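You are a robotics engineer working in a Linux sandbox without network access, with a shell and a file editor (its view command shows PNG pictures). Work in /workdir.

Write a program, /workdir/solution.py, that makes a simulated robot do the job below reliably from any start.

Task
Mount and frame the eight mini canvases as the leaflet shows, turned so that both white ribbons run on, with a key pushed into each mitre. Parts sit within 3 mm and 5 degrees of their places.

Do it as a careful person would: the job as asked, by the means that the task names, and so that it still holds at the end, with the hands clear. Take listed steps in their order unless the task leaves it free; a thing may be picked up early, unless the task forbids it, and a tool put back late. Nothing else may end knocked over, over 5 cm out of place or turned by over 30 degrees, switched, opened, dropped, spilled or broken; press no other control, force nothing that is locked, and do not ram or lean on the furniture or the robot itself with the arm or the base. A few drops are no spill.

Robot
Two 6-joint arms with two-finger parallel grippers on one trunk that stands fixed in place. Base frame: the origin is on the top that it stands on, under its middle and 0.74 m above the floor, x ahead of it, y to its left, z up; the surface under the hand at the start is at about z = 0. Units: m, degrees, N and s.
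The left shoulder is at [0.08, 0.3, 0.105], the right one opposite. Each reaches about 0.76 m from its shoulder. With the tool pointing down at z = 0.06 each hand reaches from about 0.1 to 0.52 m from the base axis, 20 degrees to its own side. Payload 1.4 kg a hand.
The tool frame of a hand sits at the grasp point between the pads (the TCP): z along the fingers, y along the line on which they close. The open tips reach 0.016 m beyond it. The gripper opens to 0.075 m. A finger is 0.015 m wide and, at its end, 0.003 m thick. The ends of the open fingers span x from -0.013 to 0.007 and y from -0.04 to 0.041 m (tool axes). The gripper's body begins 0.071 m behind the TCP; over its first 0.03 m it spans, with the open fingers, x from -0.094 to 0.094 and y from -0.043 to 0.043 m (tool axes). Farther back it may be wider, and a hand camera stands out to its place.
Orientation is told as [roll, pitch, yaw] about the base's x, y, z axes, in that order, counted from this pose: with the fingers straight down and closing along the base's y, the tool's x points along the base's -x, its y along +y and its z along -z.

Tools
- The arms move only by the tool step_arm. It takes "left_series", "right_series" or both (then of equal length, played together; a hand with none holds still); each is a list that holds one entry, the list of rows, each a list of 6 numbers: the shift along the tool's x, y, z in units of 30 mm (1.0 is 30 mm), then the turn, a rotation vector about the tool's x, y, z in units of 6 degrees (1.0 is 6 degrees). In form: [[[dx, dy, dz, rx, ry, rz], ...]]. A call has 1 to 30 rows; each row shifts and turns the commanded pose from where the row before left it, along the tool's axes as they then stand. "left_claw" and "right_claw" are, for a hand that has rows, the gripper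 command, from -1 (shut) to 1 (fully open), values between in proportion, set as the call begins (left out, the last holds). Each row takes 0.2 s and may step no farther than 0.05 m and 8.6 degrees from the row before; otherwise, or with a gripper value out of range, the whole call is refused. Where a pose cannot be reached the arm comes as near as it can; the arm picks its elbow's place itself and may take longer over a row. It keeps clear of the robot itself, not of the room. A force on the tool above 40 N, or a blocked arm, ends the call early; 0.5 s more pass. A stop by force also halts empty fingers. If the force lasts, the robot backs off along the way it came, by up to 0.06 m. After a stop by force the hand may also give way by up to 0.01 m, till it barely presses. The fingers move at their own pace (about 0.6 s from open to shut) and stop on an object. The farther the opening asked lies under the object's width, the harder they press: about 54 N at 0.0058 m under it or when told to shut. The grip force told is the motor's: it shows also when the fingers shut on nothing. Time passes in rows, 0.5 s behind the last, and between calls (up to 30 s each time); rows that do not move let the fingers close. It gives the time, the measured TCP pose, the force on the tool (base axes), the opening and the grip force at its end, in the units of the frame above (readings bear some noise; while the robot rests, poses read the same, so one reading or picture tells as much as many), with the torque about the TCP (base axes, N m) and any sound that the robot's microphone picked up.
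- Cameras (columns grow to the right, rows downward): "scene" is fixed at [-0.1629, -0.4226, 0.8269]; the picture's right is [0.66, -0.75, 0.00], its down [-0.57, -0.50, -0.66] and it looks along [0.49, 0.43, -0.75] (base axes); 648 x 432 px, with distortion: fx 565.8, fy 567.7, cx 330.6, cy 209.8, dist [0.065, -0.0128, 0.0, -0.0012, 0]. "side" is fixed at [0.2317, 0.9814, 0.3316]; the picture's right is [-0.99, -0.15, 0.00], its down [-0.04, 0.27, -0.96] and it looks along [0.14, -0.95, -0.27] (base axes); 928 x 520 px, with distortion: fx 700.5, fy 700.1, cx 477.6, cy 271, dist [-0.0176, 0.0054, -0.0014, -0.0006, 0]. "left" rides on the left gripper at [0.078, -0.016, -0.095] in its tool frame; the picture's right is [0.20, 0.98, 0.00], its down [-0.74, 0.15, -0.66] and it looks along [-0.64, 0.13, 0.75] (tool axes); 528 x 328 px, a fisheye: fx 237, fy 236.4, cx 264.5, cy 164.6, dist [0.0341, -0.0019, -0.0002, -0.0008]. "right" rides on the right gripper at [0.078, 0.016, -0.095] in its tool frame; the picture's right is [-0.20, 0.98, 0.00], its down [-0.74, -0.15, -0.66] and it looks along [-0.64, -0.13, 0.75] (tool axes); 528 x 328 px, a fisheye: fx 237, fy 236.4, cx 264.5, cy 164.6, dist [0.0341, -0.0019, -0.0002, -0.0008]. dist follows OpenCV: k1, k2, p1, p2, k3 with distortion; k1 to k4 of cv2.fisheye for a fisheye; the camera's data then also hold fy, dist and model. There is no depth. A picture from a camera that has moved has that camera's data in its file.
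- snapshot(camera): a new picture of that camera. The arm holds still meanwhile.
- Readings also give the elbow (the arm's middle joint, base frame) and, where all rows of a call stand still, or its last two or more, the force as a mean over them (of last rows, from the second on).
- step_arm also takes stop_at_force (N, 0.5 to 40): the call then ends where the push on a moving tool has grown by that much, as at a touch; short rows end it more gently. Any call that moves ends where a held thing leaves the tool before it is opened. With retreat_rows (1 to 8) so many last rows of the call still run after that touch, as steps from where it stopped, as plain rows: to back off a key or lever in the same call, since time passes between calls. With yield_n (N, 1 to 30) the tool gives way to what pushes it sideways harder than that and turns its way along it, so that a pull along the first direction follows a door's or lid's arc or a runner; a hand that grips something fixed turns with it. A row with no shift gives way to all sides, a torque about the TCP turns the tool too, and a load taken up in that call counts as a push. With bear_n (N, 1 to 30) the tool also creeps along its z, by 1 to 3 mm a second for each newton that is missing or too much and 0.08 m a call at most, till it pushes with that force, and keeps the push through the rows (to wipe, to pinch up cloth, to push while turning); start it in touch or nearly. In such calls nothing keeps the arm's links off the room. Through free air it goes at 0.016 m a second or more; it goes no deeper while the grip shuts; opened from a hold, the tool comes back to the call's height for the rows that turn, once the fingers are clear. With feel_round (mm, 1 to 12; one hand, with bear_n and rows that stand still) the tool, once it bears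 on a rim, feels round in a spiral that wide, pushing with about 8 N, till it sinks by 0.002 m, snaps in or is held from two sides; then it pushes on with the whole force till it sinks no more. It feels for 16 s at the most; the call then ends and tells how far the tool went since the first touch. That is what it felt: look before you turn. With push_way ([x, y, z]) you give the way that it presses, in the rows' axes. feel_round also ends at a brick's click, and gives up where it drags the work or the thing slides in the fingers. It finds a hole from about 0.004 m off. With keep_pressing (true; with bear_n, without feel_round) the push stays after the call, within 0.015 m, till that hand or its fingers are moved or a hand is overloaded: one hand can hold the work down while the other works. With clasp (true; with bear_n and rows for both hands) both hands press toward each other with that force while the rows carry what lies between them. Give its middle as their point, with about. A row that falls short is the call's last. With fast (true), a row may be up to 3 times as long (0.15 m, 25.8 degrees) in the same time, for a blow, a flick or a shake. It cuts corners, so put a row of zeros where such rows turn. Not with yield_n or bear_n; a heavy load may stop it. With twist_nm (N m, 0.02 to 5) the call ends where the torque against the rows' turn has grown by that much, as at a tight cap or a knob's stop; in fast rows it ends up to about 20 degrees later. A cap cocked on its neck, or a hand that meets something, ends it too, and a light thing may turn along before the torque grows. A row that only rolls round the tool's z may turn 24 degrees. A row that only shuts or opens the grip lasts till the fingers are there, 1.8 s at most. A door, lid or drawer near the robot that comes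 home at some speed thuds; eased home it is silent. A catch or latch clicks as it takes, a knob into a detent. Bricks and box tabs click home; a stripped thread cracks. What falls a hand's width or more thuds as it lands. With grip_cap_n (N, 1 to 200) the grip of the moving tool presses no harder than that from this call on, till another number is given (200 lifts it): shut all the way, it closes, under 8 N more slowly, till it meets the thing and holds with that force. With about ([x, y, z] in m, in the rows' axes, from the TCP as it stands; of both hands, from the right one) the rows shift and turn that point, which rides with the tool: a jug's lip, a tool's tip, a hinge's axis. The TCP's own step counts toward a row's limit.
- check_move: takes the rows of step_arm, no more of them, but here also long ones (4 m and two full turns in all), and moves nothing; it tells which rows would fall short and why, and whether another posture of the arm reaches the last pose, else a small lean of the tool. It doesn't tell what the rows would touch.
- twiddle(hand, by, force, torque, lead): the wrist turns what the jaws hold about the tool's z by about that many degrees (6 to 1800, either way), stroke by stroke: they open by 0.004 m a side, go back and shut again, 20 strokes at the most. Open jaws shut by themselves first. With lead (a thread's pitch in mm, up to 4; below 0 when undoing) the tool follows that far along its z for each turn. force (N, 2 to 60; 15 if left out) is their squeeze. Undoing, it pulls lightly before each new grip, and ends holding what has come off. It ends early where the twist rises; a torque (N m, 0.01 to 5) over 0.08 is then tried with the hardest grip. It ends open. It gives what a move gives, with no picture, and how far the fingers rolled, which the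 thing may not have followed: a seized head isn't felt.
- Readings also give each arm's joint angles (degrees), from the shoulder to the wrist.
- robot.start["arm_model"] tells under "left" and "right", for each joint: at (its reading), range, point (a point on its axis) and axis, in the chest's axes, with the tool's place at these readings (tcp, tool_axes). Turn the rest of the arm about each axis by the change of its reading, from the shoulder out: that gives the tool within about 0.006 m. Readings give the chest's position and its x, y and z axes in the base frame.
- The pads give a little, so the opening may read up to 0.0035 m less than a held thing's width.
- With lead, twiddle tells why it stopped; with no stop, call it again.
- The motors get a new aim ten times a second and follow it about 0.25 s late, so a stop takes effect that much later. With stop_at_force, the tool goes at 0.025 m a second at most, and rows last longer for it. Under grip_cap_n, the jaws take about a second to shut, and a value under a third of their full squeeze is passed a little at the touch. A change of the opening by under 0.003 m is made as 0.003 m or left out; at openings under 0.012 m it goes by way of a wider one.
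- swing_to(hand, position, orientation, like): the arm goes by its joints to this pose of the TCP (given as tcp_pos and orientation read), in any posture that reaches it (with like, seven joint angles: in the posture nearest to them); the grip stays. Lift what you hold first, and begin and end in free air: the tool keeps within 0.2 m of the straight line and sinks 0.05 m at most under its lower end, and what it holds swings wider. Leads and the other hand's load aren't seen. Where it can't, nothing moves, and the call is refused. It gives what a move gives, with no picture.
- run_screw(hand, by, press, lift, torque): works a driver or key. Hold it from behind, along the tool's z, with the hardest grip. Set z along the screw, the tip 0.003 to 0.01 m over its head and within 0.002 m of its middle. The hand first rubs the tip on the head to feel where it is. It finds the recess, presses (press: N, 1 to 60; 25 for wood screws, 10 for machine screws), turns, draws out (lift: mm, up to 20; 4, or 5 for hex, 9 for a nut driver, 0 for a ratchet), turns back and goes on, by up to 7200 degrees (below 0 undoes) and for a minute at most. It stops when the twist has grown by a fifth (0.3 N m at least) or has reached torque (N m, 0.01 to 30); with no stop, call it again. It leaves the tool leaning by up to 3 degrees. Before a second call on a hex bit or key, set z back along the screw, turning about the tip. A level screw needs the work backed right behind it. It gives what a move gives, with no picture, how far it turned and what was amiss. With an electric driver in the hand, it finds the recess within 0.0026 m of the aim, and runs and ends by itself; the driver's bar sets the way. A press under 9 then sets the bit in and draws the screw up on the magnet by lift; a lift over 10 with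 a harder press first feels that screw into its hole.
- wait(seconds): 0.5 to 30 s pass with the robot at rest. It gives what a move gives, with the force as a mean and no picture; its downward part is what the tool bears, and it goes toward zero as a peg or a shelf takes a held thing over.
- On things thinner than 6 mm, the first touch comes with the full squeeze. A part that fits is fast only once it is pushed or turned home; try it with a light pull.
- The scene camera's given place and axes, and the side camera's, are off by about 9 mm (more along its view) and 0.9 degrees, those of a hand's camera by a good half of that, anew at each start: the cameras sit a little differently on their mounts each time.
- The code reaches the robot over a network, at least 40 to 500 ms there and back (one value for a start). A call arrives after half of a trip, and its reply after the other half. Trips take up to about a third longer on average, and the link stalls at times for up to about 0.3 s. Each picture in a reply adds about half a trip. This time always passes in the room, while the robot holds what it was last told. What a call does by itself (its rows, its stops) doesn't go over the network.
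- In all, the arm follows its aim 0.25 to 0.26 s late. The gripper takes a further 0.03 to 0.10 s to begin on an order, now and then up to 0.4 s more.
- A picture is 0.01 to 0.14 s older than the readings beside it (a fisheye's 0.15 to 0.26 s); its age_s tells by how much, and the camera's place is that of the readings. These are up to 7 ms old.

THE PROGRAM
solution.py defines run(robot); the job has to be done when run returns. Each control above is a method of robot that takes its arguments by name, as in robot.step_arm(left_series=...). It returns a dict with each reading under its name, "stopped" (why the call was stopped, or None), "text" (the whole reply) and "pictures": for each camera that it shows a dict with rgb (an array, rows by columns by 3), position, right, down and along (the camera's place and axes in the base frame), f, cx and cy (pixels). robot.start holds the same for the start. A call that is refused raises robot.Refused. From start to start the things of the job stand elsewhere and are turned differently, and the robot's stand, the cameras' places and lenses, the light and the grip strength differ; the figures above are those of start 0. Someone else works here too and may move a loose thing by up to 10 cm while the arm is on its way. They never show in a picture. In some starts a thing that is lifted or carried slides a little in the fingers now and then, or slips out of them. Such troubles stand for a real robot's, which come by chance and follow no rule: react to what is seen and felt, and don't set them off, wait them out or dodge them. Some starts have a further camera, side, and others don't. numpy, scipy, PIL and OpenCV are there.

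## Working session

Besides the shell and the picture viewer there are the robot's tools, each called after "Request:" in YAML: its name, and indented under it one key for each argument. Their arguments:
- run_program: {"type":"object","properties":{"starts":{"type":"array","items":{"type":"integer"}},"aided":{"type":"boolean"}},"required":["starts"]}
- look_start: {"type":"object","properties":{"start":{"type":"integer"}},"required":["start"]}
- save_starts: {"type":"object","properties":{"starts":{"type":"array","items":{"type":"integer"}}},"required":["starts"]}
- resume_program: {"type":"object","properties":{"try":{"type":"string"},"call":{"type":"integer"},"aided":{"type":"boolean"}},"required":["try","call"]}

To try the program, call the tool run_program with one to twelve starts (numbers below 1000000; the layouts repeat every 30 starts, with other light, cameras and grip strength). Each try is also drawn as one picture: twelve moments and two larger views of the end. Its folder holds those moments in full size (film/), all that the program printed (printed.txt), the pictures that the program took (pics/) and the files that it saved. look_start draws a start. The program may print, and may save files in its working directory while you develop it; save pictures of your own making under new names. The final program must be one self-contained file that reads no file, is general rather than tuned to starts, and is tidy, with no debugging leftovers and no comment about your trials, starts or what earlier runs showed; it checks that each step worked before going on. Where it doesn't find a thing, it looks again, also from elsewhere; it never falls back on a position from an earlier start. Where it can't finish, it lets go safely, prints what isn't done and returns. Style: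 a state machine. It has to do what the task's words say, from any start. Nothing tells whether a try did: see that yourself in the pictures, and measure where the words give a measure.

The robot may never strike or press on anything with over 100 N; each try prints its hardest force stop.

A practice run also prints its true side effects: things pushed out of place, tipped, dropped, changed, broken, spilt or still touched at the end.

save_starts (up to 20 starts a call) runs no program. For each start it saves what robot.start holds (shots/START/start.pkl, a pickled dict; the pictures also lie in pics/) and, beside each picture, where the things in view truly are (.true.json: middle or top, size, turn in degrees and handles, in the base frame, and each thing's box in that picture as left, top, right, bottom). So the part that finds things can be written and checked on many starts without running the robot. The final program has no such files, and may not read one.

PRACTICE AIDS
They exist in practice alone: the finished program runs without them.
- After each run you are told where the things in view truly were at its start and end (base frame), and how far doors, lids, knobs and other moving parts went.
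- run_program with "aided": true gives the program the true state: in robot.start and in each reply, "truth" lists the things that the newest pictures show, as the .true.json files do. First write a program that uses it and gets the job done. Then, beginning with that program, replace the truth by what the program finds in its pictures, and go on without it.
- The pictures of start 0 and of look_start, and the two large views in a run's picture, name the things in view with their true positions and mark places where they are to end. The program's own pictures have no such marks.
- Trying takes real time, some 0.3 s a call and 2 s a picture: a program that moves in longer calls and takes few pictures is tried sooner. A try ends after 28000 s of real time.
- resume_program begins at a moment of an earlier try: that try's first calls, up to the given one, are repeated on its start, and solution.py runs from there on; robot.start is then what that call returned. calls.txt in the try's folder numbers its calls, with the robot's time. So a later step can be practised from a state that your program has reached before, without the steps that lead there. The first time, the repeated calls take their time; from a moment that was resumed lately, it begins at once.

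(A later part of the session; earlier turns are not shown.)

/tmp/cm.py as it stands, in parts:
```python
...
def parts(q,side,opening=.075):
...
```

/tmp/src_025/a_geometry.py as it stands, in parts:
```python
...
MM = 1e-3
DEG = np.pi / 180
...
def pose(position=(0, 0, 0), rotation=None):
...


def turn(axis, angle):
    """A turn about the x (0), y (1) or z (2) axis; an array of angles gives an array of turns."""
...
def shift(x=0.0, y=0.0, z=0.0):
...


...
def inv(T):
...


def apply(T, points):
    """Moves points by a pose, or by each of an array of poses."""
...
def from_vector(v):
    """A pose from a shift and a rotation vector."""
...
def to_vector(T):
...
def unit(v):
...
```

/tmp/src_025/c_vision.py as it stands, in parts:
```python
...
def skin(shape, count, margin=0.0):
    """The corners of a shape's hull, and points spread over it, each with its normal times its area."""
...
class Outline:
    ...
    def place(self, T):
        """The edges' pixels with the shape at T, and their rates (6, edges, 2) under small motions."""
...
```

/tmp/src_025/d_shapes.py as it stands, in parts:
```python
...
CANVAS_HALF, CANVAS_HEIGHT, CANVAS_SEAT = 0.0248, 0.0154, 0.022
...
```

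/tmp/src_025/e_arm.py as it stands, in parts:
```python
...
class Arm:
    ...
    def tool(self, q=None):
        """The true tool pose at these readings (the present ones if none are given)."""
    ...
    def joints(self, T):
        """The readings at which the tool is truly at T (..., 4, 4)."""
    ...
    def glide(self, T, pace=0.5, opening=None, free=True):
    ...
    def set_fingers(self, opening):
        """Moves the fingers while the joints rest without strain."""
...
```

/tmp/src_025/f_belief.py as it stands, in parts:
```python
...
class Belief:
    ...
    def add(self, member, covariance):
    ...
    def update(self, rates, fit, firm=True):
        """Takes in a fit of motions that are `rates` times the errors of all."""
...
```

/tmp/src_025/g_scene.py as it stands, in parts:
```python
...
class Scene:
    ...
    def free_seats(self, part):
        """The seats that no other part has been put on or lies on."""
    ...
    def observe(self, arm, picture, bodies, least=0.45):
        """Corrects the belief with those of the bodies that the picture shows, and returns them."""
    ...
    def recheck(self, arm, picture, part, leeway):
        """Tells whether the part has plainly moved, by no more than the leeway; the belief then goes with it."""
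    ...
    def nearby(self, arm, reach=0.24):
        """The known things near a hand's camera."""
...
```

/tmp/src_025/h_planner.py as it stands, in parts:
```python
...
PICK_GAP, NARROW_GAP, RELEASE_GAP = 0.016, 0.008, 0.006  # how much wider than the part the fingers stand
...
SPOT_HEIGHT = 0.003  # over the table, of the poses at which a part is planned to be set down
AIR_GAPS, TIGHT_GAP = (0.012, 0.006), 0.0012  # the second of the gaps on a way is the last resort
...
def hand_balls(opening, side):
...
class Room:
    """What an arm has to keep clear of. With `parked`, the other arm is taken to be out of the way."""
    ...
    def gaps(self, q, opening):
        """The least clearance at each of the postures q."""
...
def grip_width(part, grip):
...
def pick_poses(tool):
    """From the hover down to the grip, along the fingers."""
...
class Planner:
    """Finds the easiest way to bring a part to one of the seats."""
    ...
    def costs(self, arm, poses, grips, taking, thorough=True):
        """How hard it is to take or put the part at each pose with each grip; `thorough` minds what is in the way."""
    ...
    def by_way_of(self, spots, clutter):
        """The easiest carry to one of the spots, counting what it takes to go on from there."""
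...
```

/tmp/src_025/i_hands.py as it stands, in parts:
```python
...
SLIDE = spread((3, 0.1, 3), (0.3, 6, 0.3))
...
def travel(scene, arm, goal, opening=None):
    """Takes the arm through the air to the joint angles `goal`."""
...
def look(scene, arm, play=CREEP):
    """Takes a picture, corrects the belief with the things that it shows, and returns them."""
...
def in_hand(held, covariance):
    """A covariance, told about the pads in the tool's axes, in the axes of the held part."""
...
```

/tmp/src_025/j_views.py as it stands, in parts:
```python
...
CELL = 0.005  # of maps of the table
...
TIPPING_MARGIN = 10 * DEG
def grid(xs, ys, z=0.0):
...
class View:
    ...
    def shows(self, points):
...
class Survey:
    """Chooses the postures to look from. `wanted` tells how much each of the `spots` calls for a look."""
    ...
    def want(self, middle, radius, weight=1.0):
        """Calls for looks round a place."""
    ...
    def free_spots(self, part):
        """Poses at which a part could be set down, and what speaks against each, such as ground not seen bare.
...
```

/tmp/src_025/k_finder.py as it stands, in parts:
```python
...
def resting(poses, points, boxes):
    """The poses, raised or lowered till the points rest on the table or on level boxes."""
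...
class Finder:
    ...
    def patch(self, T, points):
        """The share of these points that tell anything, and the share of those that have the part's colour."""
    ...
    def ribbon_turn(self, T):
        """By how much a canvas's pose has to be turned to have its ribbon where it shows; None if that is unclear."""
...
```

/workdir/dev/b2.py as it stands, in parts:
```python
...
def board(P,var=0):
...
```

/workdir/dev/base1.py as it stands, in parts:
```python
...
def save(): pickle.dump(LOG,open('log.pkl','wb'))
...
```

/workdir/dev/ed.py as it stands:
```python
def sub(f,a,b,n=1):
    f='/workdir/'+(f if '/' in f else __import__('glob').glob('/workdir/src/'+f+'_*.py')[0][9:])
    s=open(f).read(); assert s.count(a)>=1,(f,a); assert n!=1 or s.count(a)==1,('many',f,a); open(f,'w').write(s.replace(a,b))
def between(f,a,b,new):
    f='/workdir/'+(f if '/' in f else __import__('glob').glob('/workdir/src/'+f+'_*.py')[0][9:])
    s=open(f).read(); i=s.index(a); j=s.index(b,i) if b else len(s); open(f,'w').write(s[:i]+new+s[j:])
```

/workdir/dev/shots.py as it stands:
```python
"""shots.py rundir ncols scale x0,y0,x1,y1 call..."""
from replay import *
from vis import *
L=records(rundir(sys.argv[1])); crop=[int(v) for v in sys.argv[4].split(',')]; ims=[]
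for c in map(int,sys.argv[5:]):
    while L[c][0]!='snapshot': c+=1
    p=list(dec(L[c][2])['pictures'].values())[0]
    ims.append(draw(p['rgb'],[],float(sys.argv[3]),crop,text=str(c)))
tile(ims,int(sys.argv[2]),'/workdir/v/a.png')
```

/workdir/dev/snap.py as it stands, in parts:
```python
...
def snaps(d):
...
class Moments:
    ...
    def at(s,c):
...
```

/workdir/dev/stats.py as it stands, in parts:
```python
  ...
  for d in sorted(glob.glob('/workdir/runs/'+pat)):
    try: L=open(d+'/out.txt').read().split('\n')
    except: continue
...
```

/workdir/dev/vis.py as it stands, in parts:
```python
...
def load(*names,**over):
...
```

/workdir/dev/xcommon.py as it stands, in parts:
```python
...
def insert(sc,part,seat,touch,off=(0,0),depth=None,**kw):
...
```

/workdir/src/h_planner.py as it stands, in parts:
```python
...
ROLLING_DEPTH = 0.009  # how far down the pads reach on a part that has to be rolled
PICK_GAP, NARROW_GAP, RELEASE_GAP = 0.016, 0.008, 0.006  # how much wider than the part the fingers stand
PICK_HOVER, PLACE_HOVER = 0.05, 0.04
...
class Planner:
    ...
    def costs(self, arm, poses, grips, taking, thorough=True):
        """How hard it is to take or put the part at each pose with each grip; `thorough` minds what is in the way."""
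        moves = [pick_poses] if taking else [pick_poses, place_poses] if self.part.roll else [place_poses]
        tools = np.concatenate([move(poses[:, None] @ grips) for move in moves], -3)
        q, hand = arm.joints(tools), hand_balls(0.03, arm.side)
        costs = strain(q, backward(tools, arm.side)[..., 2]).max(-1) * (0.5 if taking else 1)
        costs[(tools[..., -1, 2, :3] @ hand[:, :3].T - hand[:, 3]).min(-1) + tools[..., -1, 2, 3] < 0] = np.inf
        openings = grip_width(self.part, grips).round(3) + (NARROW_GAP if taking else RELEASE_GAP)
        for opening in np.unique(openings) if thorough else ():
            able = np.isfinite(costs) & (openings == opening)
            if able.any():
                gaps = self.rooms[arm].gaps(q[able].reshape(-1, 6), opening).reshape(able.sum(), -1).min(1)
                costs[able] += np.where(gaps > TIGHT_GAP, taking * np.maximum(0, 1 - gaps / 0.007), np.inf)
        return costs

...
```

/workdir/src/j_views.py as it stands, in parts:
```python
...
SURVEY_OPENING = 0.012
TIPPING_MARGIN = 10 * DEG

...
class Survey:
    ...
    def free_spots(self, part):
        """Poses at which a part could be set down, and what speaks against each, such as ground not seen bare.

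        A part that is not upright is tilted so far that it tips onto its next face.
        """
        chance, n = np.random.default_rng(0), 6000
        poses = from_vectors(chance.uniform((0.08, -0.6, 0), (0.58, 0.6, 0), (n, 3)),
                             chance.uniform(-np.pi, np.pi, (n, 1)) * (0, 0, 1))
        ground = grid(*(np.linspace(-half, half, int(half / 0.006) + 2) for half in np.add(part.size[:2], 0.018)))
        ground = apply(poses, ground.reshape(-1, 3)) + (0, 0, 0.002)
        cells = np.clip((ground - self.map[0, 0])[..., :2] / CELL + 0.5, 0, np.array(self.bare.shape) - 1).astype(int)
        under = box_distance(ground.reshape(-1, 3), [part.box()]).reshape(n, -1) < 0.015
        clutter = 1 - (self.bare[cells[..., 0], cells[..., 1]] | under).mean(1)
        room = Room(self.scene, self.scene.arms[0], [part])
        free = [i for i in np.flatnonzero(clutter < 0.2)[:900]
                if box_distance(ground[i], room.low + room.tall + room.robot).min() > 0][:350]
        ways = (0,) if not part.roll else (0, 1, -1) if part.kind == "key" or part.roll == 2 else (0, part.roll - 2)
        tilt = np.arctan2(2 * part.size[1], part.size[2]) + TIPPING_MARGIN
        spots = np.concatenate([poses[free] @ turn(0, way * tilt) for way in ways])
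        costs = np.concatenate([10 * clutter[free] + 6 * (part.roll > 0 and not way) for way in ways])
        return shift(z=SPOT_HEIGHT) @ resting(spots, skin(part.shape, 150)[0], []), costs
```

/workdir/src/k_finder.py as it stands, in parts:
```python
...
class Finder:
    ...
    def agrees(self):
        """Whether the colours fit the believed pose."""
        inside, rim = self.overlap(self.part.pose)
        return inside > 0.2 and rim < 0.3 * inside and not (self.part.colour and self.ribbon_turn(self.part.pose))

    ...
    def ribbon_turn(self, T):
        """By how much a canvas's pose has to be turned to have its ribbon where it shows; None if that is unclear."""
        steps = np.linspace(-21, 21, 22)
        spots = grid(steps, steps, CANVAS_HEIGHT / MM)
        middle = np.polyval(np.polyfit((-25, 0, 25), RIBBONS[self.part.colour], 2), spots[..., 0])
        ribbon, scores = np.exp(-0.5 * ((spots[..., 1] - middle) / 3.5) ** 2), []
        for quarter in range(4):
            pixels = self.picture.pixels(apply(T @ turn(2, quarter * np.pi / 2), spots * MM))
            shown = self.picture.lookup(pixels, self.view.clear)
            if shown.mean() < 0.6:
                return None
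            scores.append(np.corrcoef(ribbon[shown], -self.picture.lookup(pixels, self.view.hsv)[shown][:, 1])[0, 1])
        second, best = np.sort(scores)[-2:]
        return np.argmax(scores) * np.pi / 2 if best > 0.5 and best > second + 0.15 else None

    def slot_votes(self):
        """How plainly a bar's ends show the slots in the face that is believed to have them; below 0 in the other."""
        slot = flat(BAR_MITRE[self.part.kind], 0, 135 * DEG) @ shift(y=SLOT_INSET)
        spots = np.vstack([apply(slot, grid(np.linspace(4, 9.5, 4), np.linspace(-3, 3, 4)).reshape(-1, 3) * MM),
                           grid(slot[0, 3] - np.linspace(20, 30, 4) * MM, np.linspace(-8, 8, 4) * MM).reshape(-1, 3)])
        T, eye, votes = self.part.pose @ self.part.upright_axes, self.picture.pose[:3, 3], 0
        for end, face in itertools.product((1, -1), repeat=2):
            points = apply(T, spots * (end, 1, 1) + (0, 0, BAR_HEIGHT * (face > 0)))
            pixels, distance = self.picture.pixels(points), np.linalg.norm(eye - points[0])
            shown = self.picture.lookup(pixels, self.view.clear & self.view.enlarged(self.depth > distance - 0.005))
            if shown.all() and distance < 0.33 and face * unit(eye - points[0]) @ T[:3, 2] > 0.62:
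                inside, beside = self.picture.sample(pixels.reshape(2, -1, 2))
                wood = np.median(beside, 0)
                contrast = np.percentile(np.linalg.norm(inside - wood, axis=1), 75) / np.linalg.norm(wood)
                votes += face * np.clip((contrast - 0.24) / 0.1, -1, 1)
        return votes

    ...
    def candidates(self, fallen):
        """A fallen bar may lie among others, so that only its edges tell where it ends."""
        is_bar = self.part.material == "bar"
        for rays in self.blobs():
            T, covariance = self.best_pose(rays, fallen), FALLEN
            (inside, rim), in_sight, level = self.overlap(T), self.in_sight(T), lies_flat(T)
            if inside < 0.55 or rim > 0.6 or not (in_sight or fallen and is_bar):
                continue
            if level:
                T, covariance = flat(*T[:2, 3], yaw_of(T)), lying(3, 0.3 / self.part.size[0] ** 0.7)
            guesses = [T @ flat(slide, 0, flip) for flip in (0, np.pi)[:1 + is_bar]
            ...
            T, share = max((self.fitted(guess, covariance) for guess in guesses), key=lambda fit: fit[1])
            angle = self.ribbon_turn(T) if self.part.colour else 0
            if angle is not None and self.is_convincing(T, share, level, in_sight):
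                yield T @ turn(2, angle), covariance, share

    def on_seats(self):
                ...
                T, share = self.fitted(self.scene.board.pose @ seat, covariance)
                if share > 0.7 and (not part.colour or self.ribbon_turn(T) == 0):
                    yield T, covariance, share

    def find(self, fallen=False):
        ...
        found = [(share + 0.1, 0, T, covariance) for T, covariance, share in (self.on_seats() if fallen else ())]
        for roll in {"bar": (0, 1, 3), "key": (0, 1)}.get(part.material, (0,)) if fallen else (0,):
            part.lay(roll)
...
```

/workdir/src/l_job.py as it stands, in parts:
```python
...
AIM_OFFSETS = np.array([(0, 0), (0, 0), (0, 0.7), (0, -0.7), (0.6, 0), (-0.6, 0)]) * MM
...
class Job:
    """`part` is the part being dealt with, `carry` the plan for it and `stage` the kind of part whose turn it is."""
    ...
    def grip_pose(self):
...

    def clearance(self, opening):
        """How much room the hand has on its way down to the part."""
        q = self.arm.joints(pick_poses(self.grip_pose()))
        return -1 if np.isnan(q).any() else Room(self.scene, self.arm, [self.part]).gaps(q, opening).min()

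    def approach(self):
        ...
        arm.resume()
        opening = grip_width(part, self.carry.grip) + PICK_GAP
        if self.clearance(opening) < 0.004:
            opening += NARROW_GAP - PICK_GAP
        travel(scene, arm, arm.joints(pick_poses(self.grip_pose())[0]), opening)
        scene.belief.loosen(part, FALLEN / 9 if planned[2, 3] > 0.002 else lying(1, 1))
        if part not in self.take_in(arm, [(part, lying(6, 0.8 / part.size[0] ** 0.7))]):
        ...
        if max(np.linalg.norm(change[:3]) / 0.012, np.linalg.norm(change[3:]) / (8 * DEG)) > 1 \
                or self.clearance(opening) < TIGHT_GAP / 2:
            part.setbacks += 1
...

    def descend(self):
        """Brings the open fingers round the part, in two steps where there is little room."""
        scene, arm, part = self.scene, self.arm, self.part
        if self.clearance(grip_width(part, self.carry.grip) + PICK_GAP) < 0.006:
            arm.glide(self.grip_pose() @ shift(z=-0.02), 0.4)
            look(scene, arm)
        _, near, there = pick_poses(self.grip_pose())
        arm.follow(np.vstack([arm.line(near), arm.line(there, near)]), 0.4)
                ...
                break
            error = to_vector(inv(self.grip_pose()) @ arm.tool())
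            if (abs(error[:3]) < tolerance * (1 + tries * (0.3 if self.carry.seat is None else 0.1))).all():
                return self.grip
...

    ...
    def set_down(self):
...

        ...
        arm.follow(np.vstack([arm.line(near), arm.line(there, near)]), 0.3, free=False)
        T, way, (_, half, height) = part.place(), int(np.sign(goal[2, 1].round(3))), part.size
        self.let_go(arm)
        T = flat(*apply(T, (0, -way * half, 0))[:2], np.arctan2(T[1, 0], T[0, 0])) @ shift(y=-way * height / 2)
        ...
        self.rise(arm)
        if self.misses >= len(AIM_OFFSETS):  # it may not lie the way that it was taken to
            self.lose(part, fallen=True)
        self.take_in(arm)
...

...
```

View /workdir/v/a.png

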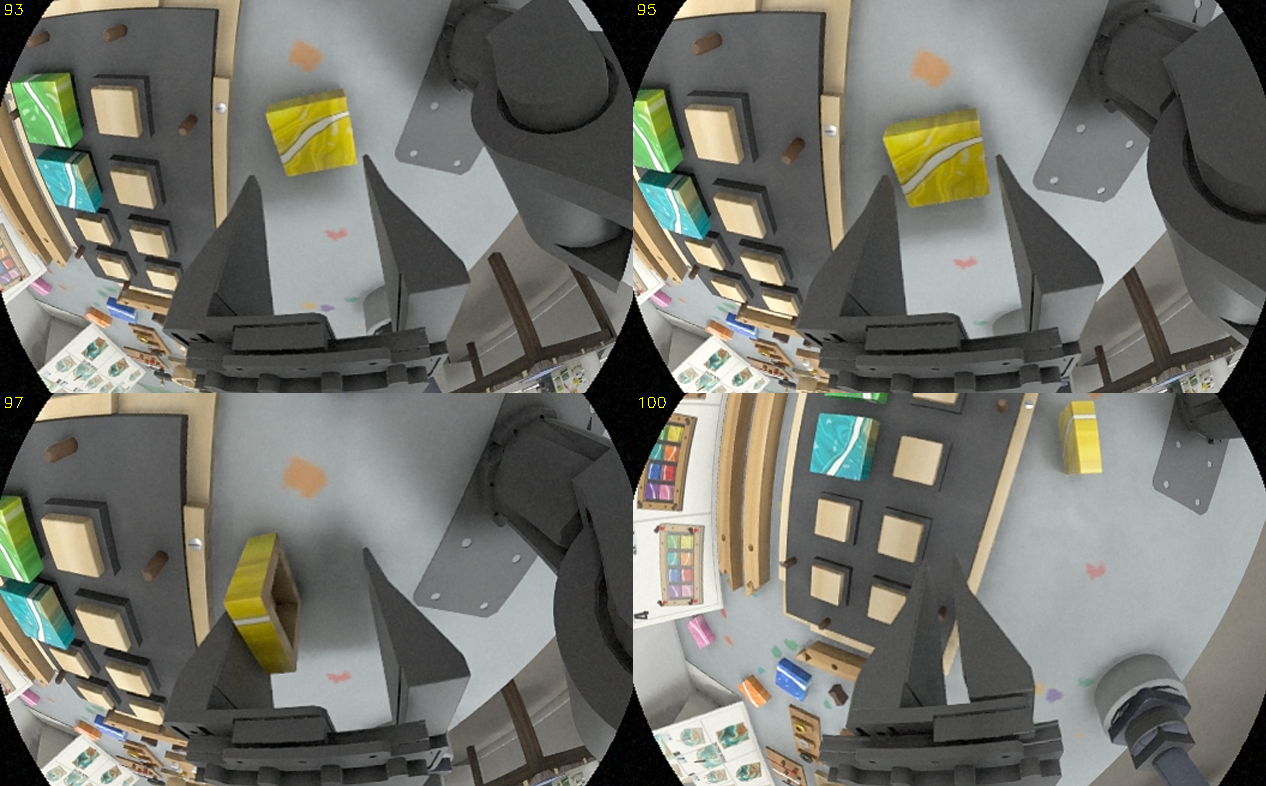

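```bash
cd /workdir/dev && python - <<'E'
from ed import *
sub('l','''        opening = grip_width(part, self.carry.grip) + PICK_GAP
        if self.clearance(opening) < 0.004:
            opening += NARROW_GAP - PICK_GAP
        travel(scene, arm, arm.joints(pick_poses(self.grip_pose())[0]), opening)
''','''        opening = max(grip_width(part, self.carry.grip) + np.array(PICK_GAPS),
                      key=lambda opening: self.leeway(opening) + 0.1 * opening)
        travel(scene, arm, arm.joints(pick_poses(self.grip_pose())[0]), opening)
        if arm.opening < opening - 0.001:  # the fingers leave out small changes
            arm.set_fingers(opening + 0.004)
            arm.set_fingers(opening)
''')
sub('l','''    def clearance(self, opening):
        """How much room the hand has on its way down to the part."""
        q = self.arm.joints(pick_poses(self.grip_pose()))
        return -1 if np.isnan(q).any() else Room(self.scene, self.arm, [self.part]).gaps(q, opening).min()
''','''    def leeway(self, opening):
        """How far the hand may stray on its way down before it meets the part, or something else."""
        q = self.arm.joints(pick_poses(self.grip_pose()))
        outside = -1 if np.isnan(q).any() else Room(self.scene, self.arm, [self.part]).gaps(q, opening).min()
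        return min(outside, (opening - grip_width(self.part, self.carry.grip)) / 2 - 0.001)

    def grip_error(self):
        return to_vector(inv(self.grip_pose()) @ self.arm.tool())
''')
sub('l','or self.clearance(opening) < TIGHT_GAP / 2:','or self.leeway(opening) < TIGHT_GAP / 2:')
sub('l','''        """Brings the open fingers round the part, in two steps where there is little room."""
        scene, arm, part = self.scene, self.arm, self.part
        if self.clearance(grip_width(part, self.carry.grip) + PICK_GAP) < 0.006:
            arm.glide(self.grip_pose() @ shift(z=-0.02), 0.4)
            look(scene, arm)
''','''        """Brings the open fingers round the part. Where there is little room, they are first centred just over it."""
        scene, arm, part = self.scene, self.arm, self.part
        for _ in range(3 * (self.leeway(arm.opening) < 0.0055)):
            arm.glide(self.grip_pose() @ shift(z=-0.02), 0.4)
            look(scene, arm)
            if abs(self.grip_error()[1]) < 0.0012:
                break
''')
sub('l','''            error = to_vector(inv(self.grip_pose()) @ arm.tool())
            if (abs''','''            error = self.grip_error()
            if (abs''')
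sub('h','''PICK_GAP, NARROW_GAP, RELEASE_GAP = 0.016, 0.008, 0.006  # how much''','''PICK_GAPS, RELEASE_GAP = (0.008, 0.012, 0.016), 0.006  # how much''')
sub('h','(NARROW_GAP if taking else RELEASE_GAP)','(min(PICK_GAPS) if taking else RELEASE_GAP)')

# canvases on edge
sub('k','''        return inside > 0.2 and rim < 0.3 * inside and not (self.part.colour and self.ribbon_turn(self.part.pose))''',
'''        return inside > 0.2 and rim < 0.3 * inside and not self.ribbon_turn(self.part.pose)''')
sub('k','''unclear."""
        steps = np.linspace(-21, 21, 22)''','''unclear."""
        if not self.part.colour or self.part.roll:
            return 0
        steps = np.linspace(-21, 21, 22)''')
sub('k','''    def slot_votes(self):''','''    def face_turn(self, T):
        """The like for a canvas that stands on edge, to have its painted face where it shows."""
        face = grid(*[np.linspace(-0.015, 0.015, 5)] * 2, CANVAS_HEIGHT)
        for angle in (0, np.pi):
            axes = T @ turn(2, angle) @ self.part.upright_axes
            if unit(apply(inv(axes), self.picture.pose[:3, 3]))[2] > 0.3 and min(self.patch(axes, face)) > 0.55:
                return angle
        return None

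    def slot_votes(self):''')
sub('k','''            angle = self.ribbon_turn(T) if self.part.colour else 0
''','''            angle = self.face_turn(T) if self.part.colour and self.part.roll else self.ribbon_turn(T)
''')
sub('k','''if share > 0.7 and (not part.colour or self.ribbon_turn(T) == 0):''','''if share > 0.7 and self.ribbon_turn(T) == 0:''')
sub('k','''for roll in {"bar": (0, 1, 3), "key": (0, 1)}.get(part.material, (0,)) if fallen else (0,):''','''for roll in (0,) if not fallen else (0, 1, 3) if part.material == "bar" else (0, 1):''')
E
grep -n "PICK_GAP\b\|NARROW_GAP\|clearance(" ../src/*.py *.py | cut -c1-120; python build.py; cat resume.py
```

```text
hard.py:15:            print(s,p.name,p.pose[:2,3],round(yaw_of(p.pose)/DEG),'r %.3f'%min(np.linalg.norm(p.pose[:2,3]-sh
xcommon.py:22:    travel(sc,arm,arm.joints(pick_poses(part.place()@c.grip)[0]),w+PICK_GAP)
"""resume.py tag call state [extra.py] : solution.py that goes on from a snapshot of an earlier run (needs its snaps.pkl)"""
from replay import *
import base64,zlib
tag,call,state=sys.argv[1],int(sys.argv[2]),sys.argv[3]
d=rundir(tag); S=pickle.load(open(d+'/snaps.pkl','rb')); st=S[call]; L=records(d); start=dec(L[0][2])
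start={k:v for k,v in start.items() if k not in('text','arm_model')}
start['pictures']={k:dict(p,rgb=np.zeros_like(p['rgb'])) for k,p in start['pictures'].items() if k in('left','right')}
blob=base64.b85encode(zlib.compress(pickle.dumps((st,start)))).decode()
src=''.join(open(f).read().rstrip('\n')+'\n\n\n' for f in sorted(glob.glob('/workdir/src/*.py')))
src+='''
import base64,zlib,pickle
_ST,_START=pickle.loads(zlib.decompress(base64.b85decode(%r)))
def _main(robot):
    robot.start=_START; st=_ST; j=Job(robot); sc=j.scene
    sc.belief.covariance=st['cov'].copy(); sc.board.pose=st['board']; sc.leaflet_places=st['leaf']; arms={a.name:a for a in sc.arms}
    for a,v in zip(sc.arms,st['arms']): vars(a).update(v)
    for p,(T,seat,h) in zip(sc.parts,st['parts']):
        p.pose,p.seat,p.holder=T,seat,arms.get(h)
        if h: arms[h].load=p
    for p,r in zip(sc.parts,st.get('rolls',[])): p.lay(r)
    j.survey=sv=Survey(sc); sv.bare[:]=sv.map[...,1]<sc.board.pose[1,3]+.33
    j.part=None if st['part'] is None else sc.parts[st['part']]
    j.carry=Carry(0,arms[st['arm']],st['grip'],None if st['seat'] is None else sc.board.pose@st['seat'],st['seat'])
    j.stage=[p for p in sc.parts if p.seat is None][0].kind; j.looks_left=6
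    if 'prepare' in globals(): prepare(j)
    j.wake=getattr(j,%r); j.run()
'''%(blob,state)
if len(sys.argv)>4: src+=open(sys.argv[4]).read()
src+=open('/workdir/dev/hooks.py').read()+open('/workdir/dev/harness.py').read()
open('/workdir/solution.py','w').write(src); compile(src,'s','exec'); print(d,st['stack'],len(src))
```

```bash
cd /workdir/dev && export OMP_NUM_THREADS=1 OPENBLAS_NUM_THREADS=1 && python - <<'E'
from ed import *
sub('l','''        if self.misses >= len(AIM_OFFSETS):  # it may not lie the way that it was taken to
''','''        if self.misses >= len(AIM_OFFSETS) or way and part.colour:  # how it lies has to be seen anew
''')
E
python snap.py 025_start152 && cat > /tmp/ex.py <<'E'
def prepare(j):
    p=j.scene.parts[7]; j.dropped.add(p); j.survey.want(np.array([.17,-.21]),.08)
_oi=Job.inspect
Job.inspect=lambda j: None
E
python - <<'E'
import pickle
S=pickle.load(open('/workdir/runs/025_start152/snaps.pkl','rb'))
print([(c,S[c]['stack'][:2],sum(p[1] is not None for p in S[c]['parts'])) for c in S if c>230 and c<300][:30])
E
```

```text
025_start152 153
[(233, ['look', 'lift'], 6), (236, ['look', 'bring'], 6), (238, ['look', 'bring'], 6), (242, ['take_in', 'set_down'], 6), (246, ['take_in', 'approach'], 6), (248, ['take_in', 'descend'], 6), (251, ['look', 'lift'], 6), (253, ['look', 'bring'], 6), (256, ['look', 'aim'], 6), (258, ['look', 'aim'], 6), (260, ['look', 'aim'], 6), (262, ['look', 'push'], 6), (265, ['take_in', 'check_seats'], 7), (267, ['take_in', 'search'], 7), (269, ['take_in', 'search'], 7), (271, ['take_in', 'search'], 7), (273, ['take_in', 'search'], 7), (275, ['take_in', 'search'], 7), (278, ['take_in', 'search'], 7), (281, ['take_in', 'search'], 7), (283, ['take_in', 'search'], 7), (285, ['take_in', 'search'], 7), (287, ['take_in',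 'search'], 7), (290, ['take_in', 'search'], 7), (292, ['take_in', 'search'], 7), (294, ['take_in', 'search'], 7), (296, ['take_in', 'search'], 7), (298, ['take_in', 'search'], 7)]
```

```bash
cd /workdir/dev && python resume.py 025_start152 265 search /tmp/ex.py; grep -n -E "^26[3-7] " ../runs/025_start152/calls.txt
```

```text
/workdir/runs/025_start152 ['take_in', 'check_seats', 'release'] 326450
263:263 451.6 s step_arm
264:264 453.6 s step_arm
265:265 453.7 s snapshot
266:266 457.0 s step_arm
267:267 457.1 s snapshot
```

Request:
resume_program:
  try: "025_start152"
  call: 265

```text
start 152: the program ran to its end; ended at 523 s after 41 calls; force stops 0; side effects: none; picture: runs/026_start152/film.png
truly, at the start (base frame, m): long frame bar middle [0.465, -0.125, 0.01], turned -90.0 degrees; long frame bar middle [0.517, -0.125, 0.01], turned 90.0 degrees; short frame bar middle [0.307, 0.079, 0.01], turned 1.0 degrees; short frame bar middle [0.444, -0.416, 0.01], turned -2.0 degrees; bow-tie key middle [0.288, 0.132, 0.009], turned -141.0 degrees; bow-tie key middle [0.315, -0.349, 0.009], turned -116.0 degrees; bow-tie key middle [0.34, 0.14, 0.009], turned -55.0 degrees; bow-tie key middle [0.464, -0.327, 0.009], turned -167.0 degrees; purple mini canvas middle [0.159, -0.337, 0.008], turned 36.0 degrees; blue mini canvas middle [0.416, 0.153, 0.008], turned 167.0 degrees; teal mini canvas middle [0.481, -0.509, 0.008], turned -58.0 degrees; green mini canvas middle [0.117, 0.132, 0.008], turned 12.0 degrees; pink mini canvas middle [0.63, 0.162, 0.008], turned -52.0 degrees; red mini canvas middle [0.228, -0.49, 0.008], turned -6.0 degrees; orange mini canvas middle [0.508, 0.235, 0.008], turned 139.0 degrees; yellow mini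 canvas middle [0.157, -0.214, 0.008], turned 24.0 degrees
truly, at the end (base frame, m): long frame bar middle [0.465, -0.125, 0.01], turned -90.0 degrees; long frame bar middle [0.517, -0.125, 0.01], turned 90.0 degrees; short frame bar middle [0.307, 0.079, 0.01], turned 1.0 degrees; short frame bar middle [0.444, -0.416, 0.01], turned -2.0 degrees; bow-tie key middle [0.288, 0.132, 0.009], turned -141.0 degrees; bow-tie key middle [0.315, -0.349, 0.009], turned -116.0 degrees; bow-tie key middle [0.34, 0.14, 0.009], turned -55.0 degrees; bow-tie key middle [0.464, -0.327, 0.009], turned -167.0 degrees; purple mini canvas middle [0.352, -0.028, 0.03], turned -90.0 degrees; blue mini canvas middle [0.352, -0.093, 0.03], turned -90.0 degrees; teal mini canvas middle [0.352, -0.157, 0.03], turned -90.0 degrees; green mini canvas middle [0.352, -0.222, 0.03], turned -90.0 degrees; pink mini canvas middle [0.288, -0.028, 0.03], turned -90.0 degrees; red mini canvas middle [0.287, -0.092, 0.03], turned -90.0 degrees; orange mini canvas middle [0.287, -0.157, 0.03], turned -90.0 degrees; yellow mini canvas middle [0.287, -0.222, 0.03], turned -90.0 degrees
Not done: long bar, long bar, short bar, short bar, key, key, key, key
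```

```bash
cd /workdir/dev && python build.py && cat ../runs/026_start152/out.txt | cut -c1-170 | head -12; for k in canvas bar key; do python stats.py $k '025*' | tail -8; done; for f in ../runs/02[45]_*/out.txt; do case $f in *145*|*133*|*143*) continue;; esac; grep -H -E "!!|LOST|examine ->|mitres|descend -> search|grip -> choose|approach -> choose" $f | sed 's/..\/runs\///;s/\/out.txt//' | cut -c1-150; done
```

```text
[2 458s]    found yellow canvas (0.175 -0.206 -0.000 y114 t0) fallen roll 1
[2 458s] search -> search missing  
[2 458s] choose -> approach yellow canvas (0.175 -0.206 -0.000 y114 t0) right cost 9.75 pitch 0 STAGE (0.171 -0.036 0.007 y85 t27) sb0 roll1 
[6 475s] approach -> descend [  0.29   0.36 -49.88  -0.08  -0.25  -0.05] 
[8 478s] descend -> grip [-0.49 -0.14 -0.59 -0.03 -0.19 -0.45] 
[9 479s] grip -> lift 0.0151 
[11 481s] lift -> bring  
[13 485s] bring -> set_down yellow canvas (0.172 -0.036 0.048 y85 t27) right cost 9.75 pitch 0 STAGE (0.171 -0.036 0.007 y85 t27) sb0 roll1 
[17 493s]    LOST yellow canvas True
[18 493s]    found yellow canvas (0.144 -0.036 -0.000 y-6 t0) fallen roll 0
[18 493s] set_down -> choose  
[18 493s] choose -> approach yellow canvas (0.144 -0.036 -0.000 y-6 t0) right cost 0.00 pitch 0 seat (0.287 -0.223 0.022 y-90 t0) sb0 
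96 of 96
025/158 347 l p0 0.320 0.023 [ 0.01 2.64 17.38 0.56 0.14 0.01] m0 n1 [-1.5 2.5 3.4]  | withdraw [-0.01 2.03 17.43 0.48 -0.02 0.33]
025/173 417 r p0 0.272 -0.023 [ 0.11 2.21 17.07 0.70 -0.12 -0.18] m0 n2 [-1.3 -1.5 3.4]  | withdraw [ 0.22 1.95 16.94 0.15 0.00 -0.19]
44 of 46
025/153 471 l p20 0.402 0.030 [-0.03 -0.10 11.02 0.74 0.48 -0.53] m0 n5 [-2.4 1.2 3.3]  | withdraw [ 0.04 0.09 10.99 1.04 0.32 -0.21]
025/153 509 l p20 0.404 0.318 [-0.22 -0.00 10.90 -0.62 -0.11 0.19] m0 n3 [-3.7 0. 3.6]  | withdraw [-0.32 -0.29 10.81 -0.94 -0.00 -0.23]
025/163 393 r p1 0.239 -0.267 [-0.14 -0.38 8.91 -0.61 -0.15 -1.09] m0 n3 [-1.6 -0.7 4.7]  | withdraw [-0.05 -0.61 8.90 -0.01 -0.29 -0.48]
025/164 443 r p21 0.242 -0.169 [-0.26 -0.37 11.18 0.81 -0.06 0.08] m0 n0 [-4. -1.7 7.2]  | withdraw [-0.35 -1.03 10.94 -0.45 0.22 0.09]
44 of 48
024_start120:[384 638s] !! bring Interrupted stopped in row 4 (right hand): the held thing left the tool; the commanded pose is now the measured one
024_start120:[386 639s]    LOST short bar True
024_start120:[388 642s]    mitres short bar 59
024_start120:[388 642s]    mitres short bar 36
024_start120:[392 653s]    mitres short bar 31
024_start120:[392 653s]    mitres short bar 15
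024_start120:[396 658s]    mitres short bar 27
024_start120:[398 660s]    mitres short bar 8
024_start120:[400 662s]    mitres short bar 26
024_start120:[423 694s]    mitres short bar 23
024_start120:[425 698s]    mitres short bar 13
024_start120:[428 703s]    mitres short bar 35
024_start120:[430 706s]    mitres short bar 29
024_start120:[451 732s]    mitres short bar 32
024_start120:[509 819s]    mitres short bar 15
024_start120:[530 849s]    mitres short bar 52
024_start120:[532 852s]    mitres short bar 22
024_start120:[534 856s]    mitres short bar 42
024_start129:[292 463s] descend -> search [-12.25  -0.42 -64.23   1.37  -0.74  -1.32] 
024_start132:[146 257s]    LOST purple canvas False
024_start132:[146 257s] approach -> choose [-46.19   7.25 -28.47   3.28   0.03   5.24] 
024_start132:[149 260s] approach -> choose [-15.74   2.89 -39.70  -1.16   0.01  -2.19] 
024_start135:[270 493s]    LOST orange canvas False
024_start141:[668 1044s]    LOST key True
024_start144:[46 119s]    LOST orange canvas False
024_start144:[325 544s] approach -> choose [ -2.47  -2.82 -55.17  -1.09   0.29   0.66] 
025_start151:[342 607s]    mitres long bar -6
025_start151:[523 857s]    mitres long bar -4
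025_start152:[97 184s]    LOST yellow canvas False
025_start152:[97 184s]    mitres long bar -4
025_start152:[98 187s] descend -> search  
025_start152:[142 272s]    mitres long bar -5
025_start153:[251 422s] approach -> choose [  7.12  -0.36 -51.61  -0.37  -0.63 -25.28] 
025_start157:[256 452s]    LOST purple canvas True
025_start157:[287 532s]    LOST purple canvas True
025_start157:[408 794s] examine -> choose  
025_start157:[549 1006s] approach -> choose [  0.83   5.16 -51.43   0.58  -0.20  36.39] 
025_start158:[408 685s]    mitres long bar -4
025_start163:[504 749s]    mitres short bar -6
025_start164:[236 427s]    mitres long bar -5
025_start164:[431 725s]    mitres short bar -6
025_start166:[98 184s]    mitres long bar -9
025_start166:[290 454s] !! lift Interrupted stopped in row 5 (left hand): the held thing left the tool; the commanded pose is now the measured one
025_start166:[292 456s]    LOST long bar True
025_start166:[321 506s]    mitres long bar -7
025_start168:[244 426s]    LOST blue canvas True
025_start168:[275 508s]    LOST blue canvas True
025_start168:[479 821s]    mitres long bar -5
025_start168:[483 825s]    mitres long bar -7
025_start173:[78 190s]    LOST pink canvas False
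025_start173:[79 193s] descend -> search  
025_start173:[436 757s]    mitres short bar -7
025_start175:[291 432s] !! lift Interrupted stopped in row 6 (left hand): the held thing left the tool; the commanded pose is now the measured one
025_start175:[293 434s]    LOST long bar True
```

```bash
cd /workdir/dev && show(){ awk -F'[][ ]' -v a=$2 -v b=$3 '$2>=a && $2<=b' ../runs/$1/out.txt | cut -c1-180; echo; }; show 025_start157 240 310; show 025_start168 230 295; show 025_start173 70 82; show 024_start129 283 300; show 024_start141 640 685
```

```text
[241 425s] aim -> ease_in [ 0.38 -0.79  5.75 -0.79 -0.48 -0.02] m0 n0 [-0.6  0.4  2.4] 
[241 425s] ease_in -> press [ 0.38 -0.79  5.75 -0.79 -0.48 -0.02] m0 n0 [-0.6  0.4  2.4] 
[243 428s]    push [ 0.  0. -3.] [ 0.14 -0.48 -0.22 -0.24 -0.37 -0.04] [1.4 1.4 5.8]
[243 428s] press -> release [ 0.14 -0.48 -0.22 -0.24 -0.37 -0.04] m0 n0 [1.4 1.4 5.8] 
[246 431s] release -> choose [ 0.26 -0.45 -0.38 -0.15 -0.44 -0.15] m0 n0 [ 0.7  0.6 -2.8] 
[246 431s] choose -> approach purple canvas (0.487 -0.731 -0.000 y-1 t0) right cost 2.09 pitch 48 STAGE (0.304 -0.074 0.003 y33 t0) sb0 
[249 438s] approach -> descend [  3.68  -1.75 -52.43   0.54   0.55   0.67] 
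[251 441s] descend -> grip [ 1.41  1.46  0.35  0.02 -0.06  0.70] 
[252 443s] grip -> lift 0.049 
[254 446s]    MOVED purple canvas held [  11.97    0.18   20.20    0.05 -126.22   -0.31]
[254 446s] lift -> bring  
[256 452s]    LOST purple canvas True
[257 454s] bring -> search  
[259 460s]    found purple canvas (0.488 -0.731 -0.000 y-1 t0) fallen roll 0
[259 460s] search -> search missing long 
[261 463s] search -> search missing long 
[265 475s] search -> search missing long 
[267 478s] search -> search missing long 
[269 483s] search -> search missing long 
[271 487s] search -> search missing long 
[274 495s] search -> search missing long 
[277 505s] search -> search missing long 
[277 505s] choose -> approach purple canvas (0.488 -0.730 -0.000 y-1 t0) right cost 2.13 pitch 48 STAGE (0.304 -0.074 0.003 y33 t0) sb1 
[280 518s] approach -> descend [ -3.01  -4.45 -51.99   0.44  -0.26  -0.27] 
[282 521s] descend -> grip [ 0.85  0.50  1.07 -0.29 -0.20 -0.12] 
[283 523s] grip -> lift 0.049 
[285 526s]    MOVED purple canvas held [  10.87    0.40   20.42    0.33 -126.70    0.01]
[285 526s] lift -> bring  
[287 532s]    LOST purple canvas True
[288 534s] bring -> search  
[290 540s]    found purple canvas (0.491 -0.732 -0.000 y-2 t0) fallen roll 0
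[290 540s] search -> search missing long 
[292 543s] search -> search missing long 
[294 546s] search -> search missing long 
[298 560s] search -> search missing long 
[300 566s] search -> search missing long 
[302 568s] search -> search missing long 
[304 573s] search -> search missing long 
[306 578s] search -> search missing long 
[306 578s] choose -> approach purple canvas (0.491 -0.732 -0.000 y-2 t0) right cost 2.37 pitch 43 STAGE (0.131 -0.015 0.003 y142 t0) sb2 

[231 396s]    push [ 0.  0. -6.] [ 0.33 -1.70 -0.18 -0.36  0.22 -0.29] [-3.3  2.   9.4]
[231 396s] press -> release [ 0.33 -1.70 -0.18 -0.36  0.22 -0.29] m0 n0 [-3.3  2.   9.4] 
[234 400s] release -> choose [ 0.13 -0.69  0.24  0.27 -0.06 -0.27] m0 n0 [ 0.2 -0.4 -2.4] 
[234 400s] choose -> approach blue canvas (0.665 0.108 -0.000 y-139 t0) left cost 2.55 pitch 48 STAGE (0.219 0.057 0.003 y124 t0) sb0 
[237 412s] approach -> descend [  0.61   2.81 -50.15   0.05   0.28   0.03] 
[239 415s] descend -> grip [-0.22 -0.36  1.54  0.28 -0.06  0.04] 
[240 418s] grip -> lift 0.0492 
[242 420s] lift -> bring  
[244 426s]    LOST blue canvas True
[245 428s] bring -> search  
[247 432s]    found blue canvas (0.678 0.112 0.000 y-162 t0) fallen roll 0
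[247 432s] search -> search missing long 
[249 435s] search -> search missing long 
[251 438s] search -> search missing long 
[253 442s] search -> search missing long 
[255 450s] search -> search missing long 
[257 455s] search -> search missing long 
[259 458s] search -> search missing long 
[262 469s]    found long bar (0.520 -0.226 -0.000 y90 t0) 
[262 469s] search -> search missing  
[262 469s] choose -> approach blue canvas (0.678 0.112 0.000 y-162 t0) left cost 2.35 pitch 48 STAGE (0.171 -0.095 0.003 y90 t0) sb1 
[266 489s] approach -> descend [ -0.83   1.79 -49.50   0.41   0.08   0.32] 
[270 494s] descend -> grip [-2.41  1.06  0.54  0.19 -0.17 -0.35] 
[271 496s] grip -> lift 0.0489 
[273 499s] lift -> bring  
[275 508s]    LOST blue canvas True
[276 510s] bring -> search  
[278 516s]    found blue canvas (0.643 0.104 0.000 y-162 t0) fallen roll 0
[278 516s] search -> search missing  
[278 516s] choose -> approach blue canvas (0.643 0.104 0.000 y-162 t0) left cost 2.17 pitch 43 STAGE (0.159 -0.125 0.003 y94 t0) sb2 
[281 529s] approach -> descend [ -0.50   2.44 -49.86  -0.09   0.29  -0.34] 
[283 532s] descend -> grip [ 2.22 -2.80 -0.68  0.13  0.19  0.13] 
[284 534s] grip -> lift 0.0489 
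[286 537s] lift -> bring  
[288 543s] bring -> set_down blue canvas (0.172 -0.094 0.042 y91 t1) left cost 0.91 pitch 43 STAGE (0.171 -0.095 0.003 y90 t0) sb2 
[292 550s] set_down -> choose  
[292 550s] choose -> approach blue canvas (0.171 -0.096 -0.000 y90 t0) right cost 0.08 pitch 0 seat (0.355 -0.193 0.022 y-90 t0) sb2 

[70 177s]    push [ 0.  0. -3.] [ 0.12 -0.22  0.07  0.01 -0.06  0.09] [ 1.3 -1.1  9.3]
[70 177s] press -> release [ 0.12 -0.22  0.07  0.01 -0.06  0.09] m0 n0 [ 1.3 -1.1  9.3] 
[73 181s] release -> choose [ 0.22 -0.45  0.33  0.12  0.03  0.02] m0 n0 [ 0.4 -0.8 -2.4] 
[73 181s] choose -> approach pink canvas (0.379 0.413 0.000 y-135 t0) left cost 0.01 pitch 0 seat (0.239 0.222 0.022 y-90 t0) sb0 
[76 187s]    found key (0.478 0.388 0.000 y-107 t0) 
[76 187s] approach -> descend [  0.50   0.59 -50.51  -0.36   0.02  -0.12] 
[78 190s]    LOST pink canvas False
[79 193s] descend -> search  
[81 196s] search -> search missing pink,oran 

[285 454s] approach -> descend [ -1.99   1.53 -52.45   0.33   0.12   0.09] 
[292 463s] descend -> search [-12.25  -0.42 -64.23   1.37  -0.74  -1.32] 
[292 463s] choose -> approach long bar (0.518 -0.012 0.000 y90 t0) right cost 1.72 pitch 28 STAGE (0.297 -0.521 0.003 y-8 t0) sb1 
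[295 467s] approach -> descend [ -0.66   3.58 -47.63  -0.54   0.20  -0.08] 
[299 472s] descend -> grip [-1.37 -1.40 -0.52 -0.01 -0.16  0.06] 
[300 474s] grip -> lift 0.0254 

[645 1012s] aim -> ease_in [ 0.91  0.10  9.45  0.58  0.02 -0.71] m4 n1 [-2.2 -2.8  2.8] 
[647 1014s]    push [0.  0.  0.4] [ 0.68  0.47  9.34  0.69 -0.23  0.20] [ 0.4  1.2 10.6]
[647 1014s] ease_in -> withdraw [ 0.68  0.47  9.34  0.69 -0.23  0.20] m4 n0 [ 0.4  1.2 10.6] 
[648 1015s] withdraw -> aim  
[657 1024s] aim -> ease_in [-0.51 -0.11  9.49  0.62 -0.07 -0.93] m5 n2 [-1.5 -0.8  3.7] 
[659 1026s]    push [0.  0.  0.5] [-0.65  0.04  9.39  0.64  0.32  0.46] [1.4 3.8 5.6]
[659 1026s] ease_in -> withdraw [-0.65  0.04  9.39  0.64  0.32  0.46] m5 n0 [1.4 3.8 5.6] 
[661 1029s] withdraw -> bring  
[663 1035s]    MOVED key held [   8.45   -0.29   27.12  112.76 -109.00  -31.59]
[663 1035s] bring -> bring key (0.126 -0.011 0.043 y-19 t8) right cost 1.01 pitch 23 STAGE (0.126 -0.011 0.003 y-19 t0) sb2 
[665 1037s] bring -> set_down key (0.124 -0.011 0.043 y-18 t0) right cost 0.99 pitch 31 STAGE (0.126 -0.011 0.003 y-19 t0) sb2 
[668 1044s]    LOST key True
[669 1044s]    found key (0.126 -0.010 -0.000 y-17 t0) fallen roll 0
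[669 1044s] set_down -> choose  
[669 1044s] choose -> approach key (0.126 -0.010 -0.000 y-17 t0) right cost 0.19 pitch 0 seat (0.401 -0.067 0.028 y45 t0) sb2 
[672 1048s] approach -> descend [ -0.73   0.13 -50.75   0.15  -0.28  -0.12] 
[676 1052s] descend -> grip [ 0.39  0.04  1.16  0.18  0.13 -0.26] 
[677 1054s] grip -> lift 0.0229 
[679 1056s] lift -> bring  
[681 1060s] bring -> aim key (0.400 -0.067 0.070 y45 t0) right cost 0.11 pitch 0 seat (0.401 -0.067 0.028 y45 t0) sb2 
```

```bash
cd /workdir/dev && export OMP_NUM_THREADS=1 OPENBLAS_NUM_THREADS=1 && (python snap.py 025_start168 & python snap.py 025_start157; wait); python shots.py 025_start173 2 1.0 0,0,528,328 76 78
```

```text
025_start157 214
025_start168 223
```

View /workdir/v/a.png

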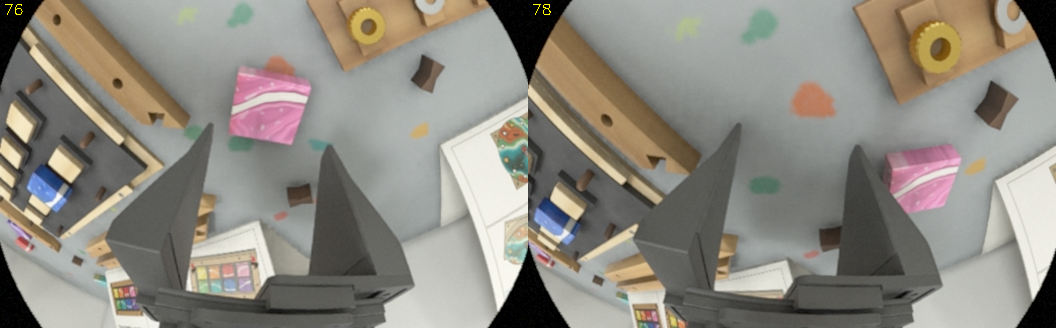

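```bash
cd /workdir/dev && export OMP_NUM_THREADS=1 OPENBLAS_NUM_THREADS=1 && cat > /tmp/t.py <<'E'
import sys; sys.path.insert(0,'/workdir/dev')
from snap import *
from vis import *
g=load(); globals().update(g)
for tag,c in (('025_start168',242),('025_start168',273),('025_start157',254),('025_start157',285)):
    M=Moments(g,tag); sc,arm,pic,part,st=M.at(c)
    sc.recheck(arm,pic,part,in_hand(part.pose,SLIDE)); sc.observe(arm,pic,sc.nearby(arm))
    sv=Survey.__new__(Survey); sv.scene=sc; sv.map=grid(np.arange(-0.05, 0.75, CELL), np.arange(-0.9, 0.9, CELL)); sv.bare=sv.map[...,1]<sc.board.pose[1,3]+.6
    grip=inv(part.pose); hand=hand_balls(0.03,arm.side); h=apply(grip,hand[:,:3])[:,2]-hand[:,3]
    h0=apply(st['grip'],hand[:,:3])[:,2]-hand[:,3]
    print(tag,c,(to_vector(inv(st['grip'])@grip)/np.repeat((MM,DEG),3)).round(1),'lowest',h.min().round(4),h.argmin(),h0.min().round(4))
    spots,cl=sv.free_spots(part); pl=Planner(sc,part,sc.free_seats(part))
    print('  ',np.isfinite(pl.costs(arm,spots,grip[None],False,False)).sum(),np.isfinite(pl.costs(arm,spots,grip[None],False,True)).sum(),len(spots),pl.by_way_of(spots,cl).cost)
E
python /tmp/t.py
```

```text
025_start168 242 [ 2.3 -1.8  0.8 -7.1 -5.5 -7.1] lowest -0.0096 8 0.0048
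   0 0 205 inf
025_start168 273 [-2.1  0.2 -0.3 -0.  -4.3  0. ] lowest -0.0033 8 0.0048
   0 0 205 inf
025_start157 254 [ 0.6 -0.2  0.1 -0.1  0.1 -0.1] lowest 0.0046 8 0.0048
   71 33 141 0.8219148921861635
025_start157 285 [ 0.4 -0.6 -1.1 -0.  -7.2 -0.3] lowest -0.0113 8 0.0048
   0 0 141 inf
```

```bash
cd /workdir/dev && export OMP_NUM_THREADS=1 OPENBLAS_NUM_THREADS=1 && python - <<'E'
from ed import *
between('j','''        ways = (0,) if not part.roll else''',None,'''        turns = [(np.zeros(3), 6 * (part.roll > 0))]
        if part.roll:
            tilt = np.array([np.arctan2(2 * part.size[1], part.size[2]) + TIPPING_MARGIN, 0, 0])
            turns += [(way * tilt, 0) for way in ((1, -1) if part.kind == "key" or part.roll == 2 else [part.roll - 2])]
        elif part.holder:
            turns += [(way * min(SLANT, 0.012 / part.size[0]) * part.pose[1, :3], 3) for way in (1, -1)]
        spots = np.concatenate([poses[free] @ from_vector(np.r_[0, 0, 0, rotation]) for rotation, _ in turns])
        costs = np.concatenate([10 * clutter[free] + cost for _, cost in turns])
        return shift(z=SPOT_HEIGHT) @ resting(spots, skin(part.shape, 150)[0], []), costs
''')
sub('j','''        A part that is not upright is tilted so far that it tips onto its next face.
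''','''        A part that is not upright is tilted so far that it tips onto its next face. One that has swung between
        the pads may have to be let go aslant, for the hand to stay off the table.
''')
sub('j','TIPPING_MARGIN = 10 * DEG','TIPPING_MARGIN, SLANT = 10 * DEG, 11 * DEG')
sub('l','''        T, way, (_, half, height) = part.place(), int(np.sign(goal[2, 1].round(3))), part.size
''','''        T, way, (_, half, height) = part.place(), int(np.sign(goal[2, 1].round(3))) * (part.roll > 0), part.size
''')
E
python build.py; python /tmp/t.py
```

```text
025_start168 242 [ 2.3 -1.8  0.8 -7.1 -5.5 -7.1] lowest -0.0096 8 0.0048
   42 21 615 3.853818240548604
025_start168 273 [-2.1  0.2 -0.3 -0.  -4.3  0. ] lowest -0.0033 8 0.0048
   44 25 615 3.8276608258632976
025_start157 254 [ 0.6 -0.2  0.1 -0.1  0.1 -0.1] lowest 0.0046 8 0.0048
   148 94 423 0.8219148921861635
025_start157 285 [ 0.4 -0.6 -1.1 -0.  -7.2 -0.3] lowest -0.0113 8 0.0048
   70 49 423 3.8620763305746726
```

```bash
cd /workdir && python - <<'E'
import json,glob
f=sorted(glob.glob('shots/3/pics/*.true.json'))[0]; j=json.load(open(f)); print(j.keys()); print(j['things'][0]); print(ls:=sorted(glob.glob('shots/*'))[:5], len(glob.glob('shots/*')))
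E
cd dev; export OMP_NUM_THREADS=1; python - <<'E'
from PIL import Image
import glob
ims=[]
for s in (1,5,10,14,20,27):
    f=glob.glob(f'/workdir/shots/{s}/pics/*scene.png')[0]; ims.append(Image.open(f).convert('RGB'))
W=Image.new('RGB',(3*648,2*260))
for i,im in enumerate(ims): W.paste(im.crop((0,0,648,260)),((i%3)*648,(i//3)*260))
W.save('/workdir/v/a.png')
E
```

```text
dict_keys(['time_s', 'things'])
{'name': 'long frame bar', 'centre': [0.465, 0.175, 0.01], 'size': [0.32, 0.026, 0.02], 'yaw': -90.0, 'tilt': 0, 'foot_top_z': [0.0, 0.02], 'box': [-15, 169, 66, 215]}
['shots/0', 'shots/1', 'shots/10', 'shots/11', 'shots/12'] 30
```

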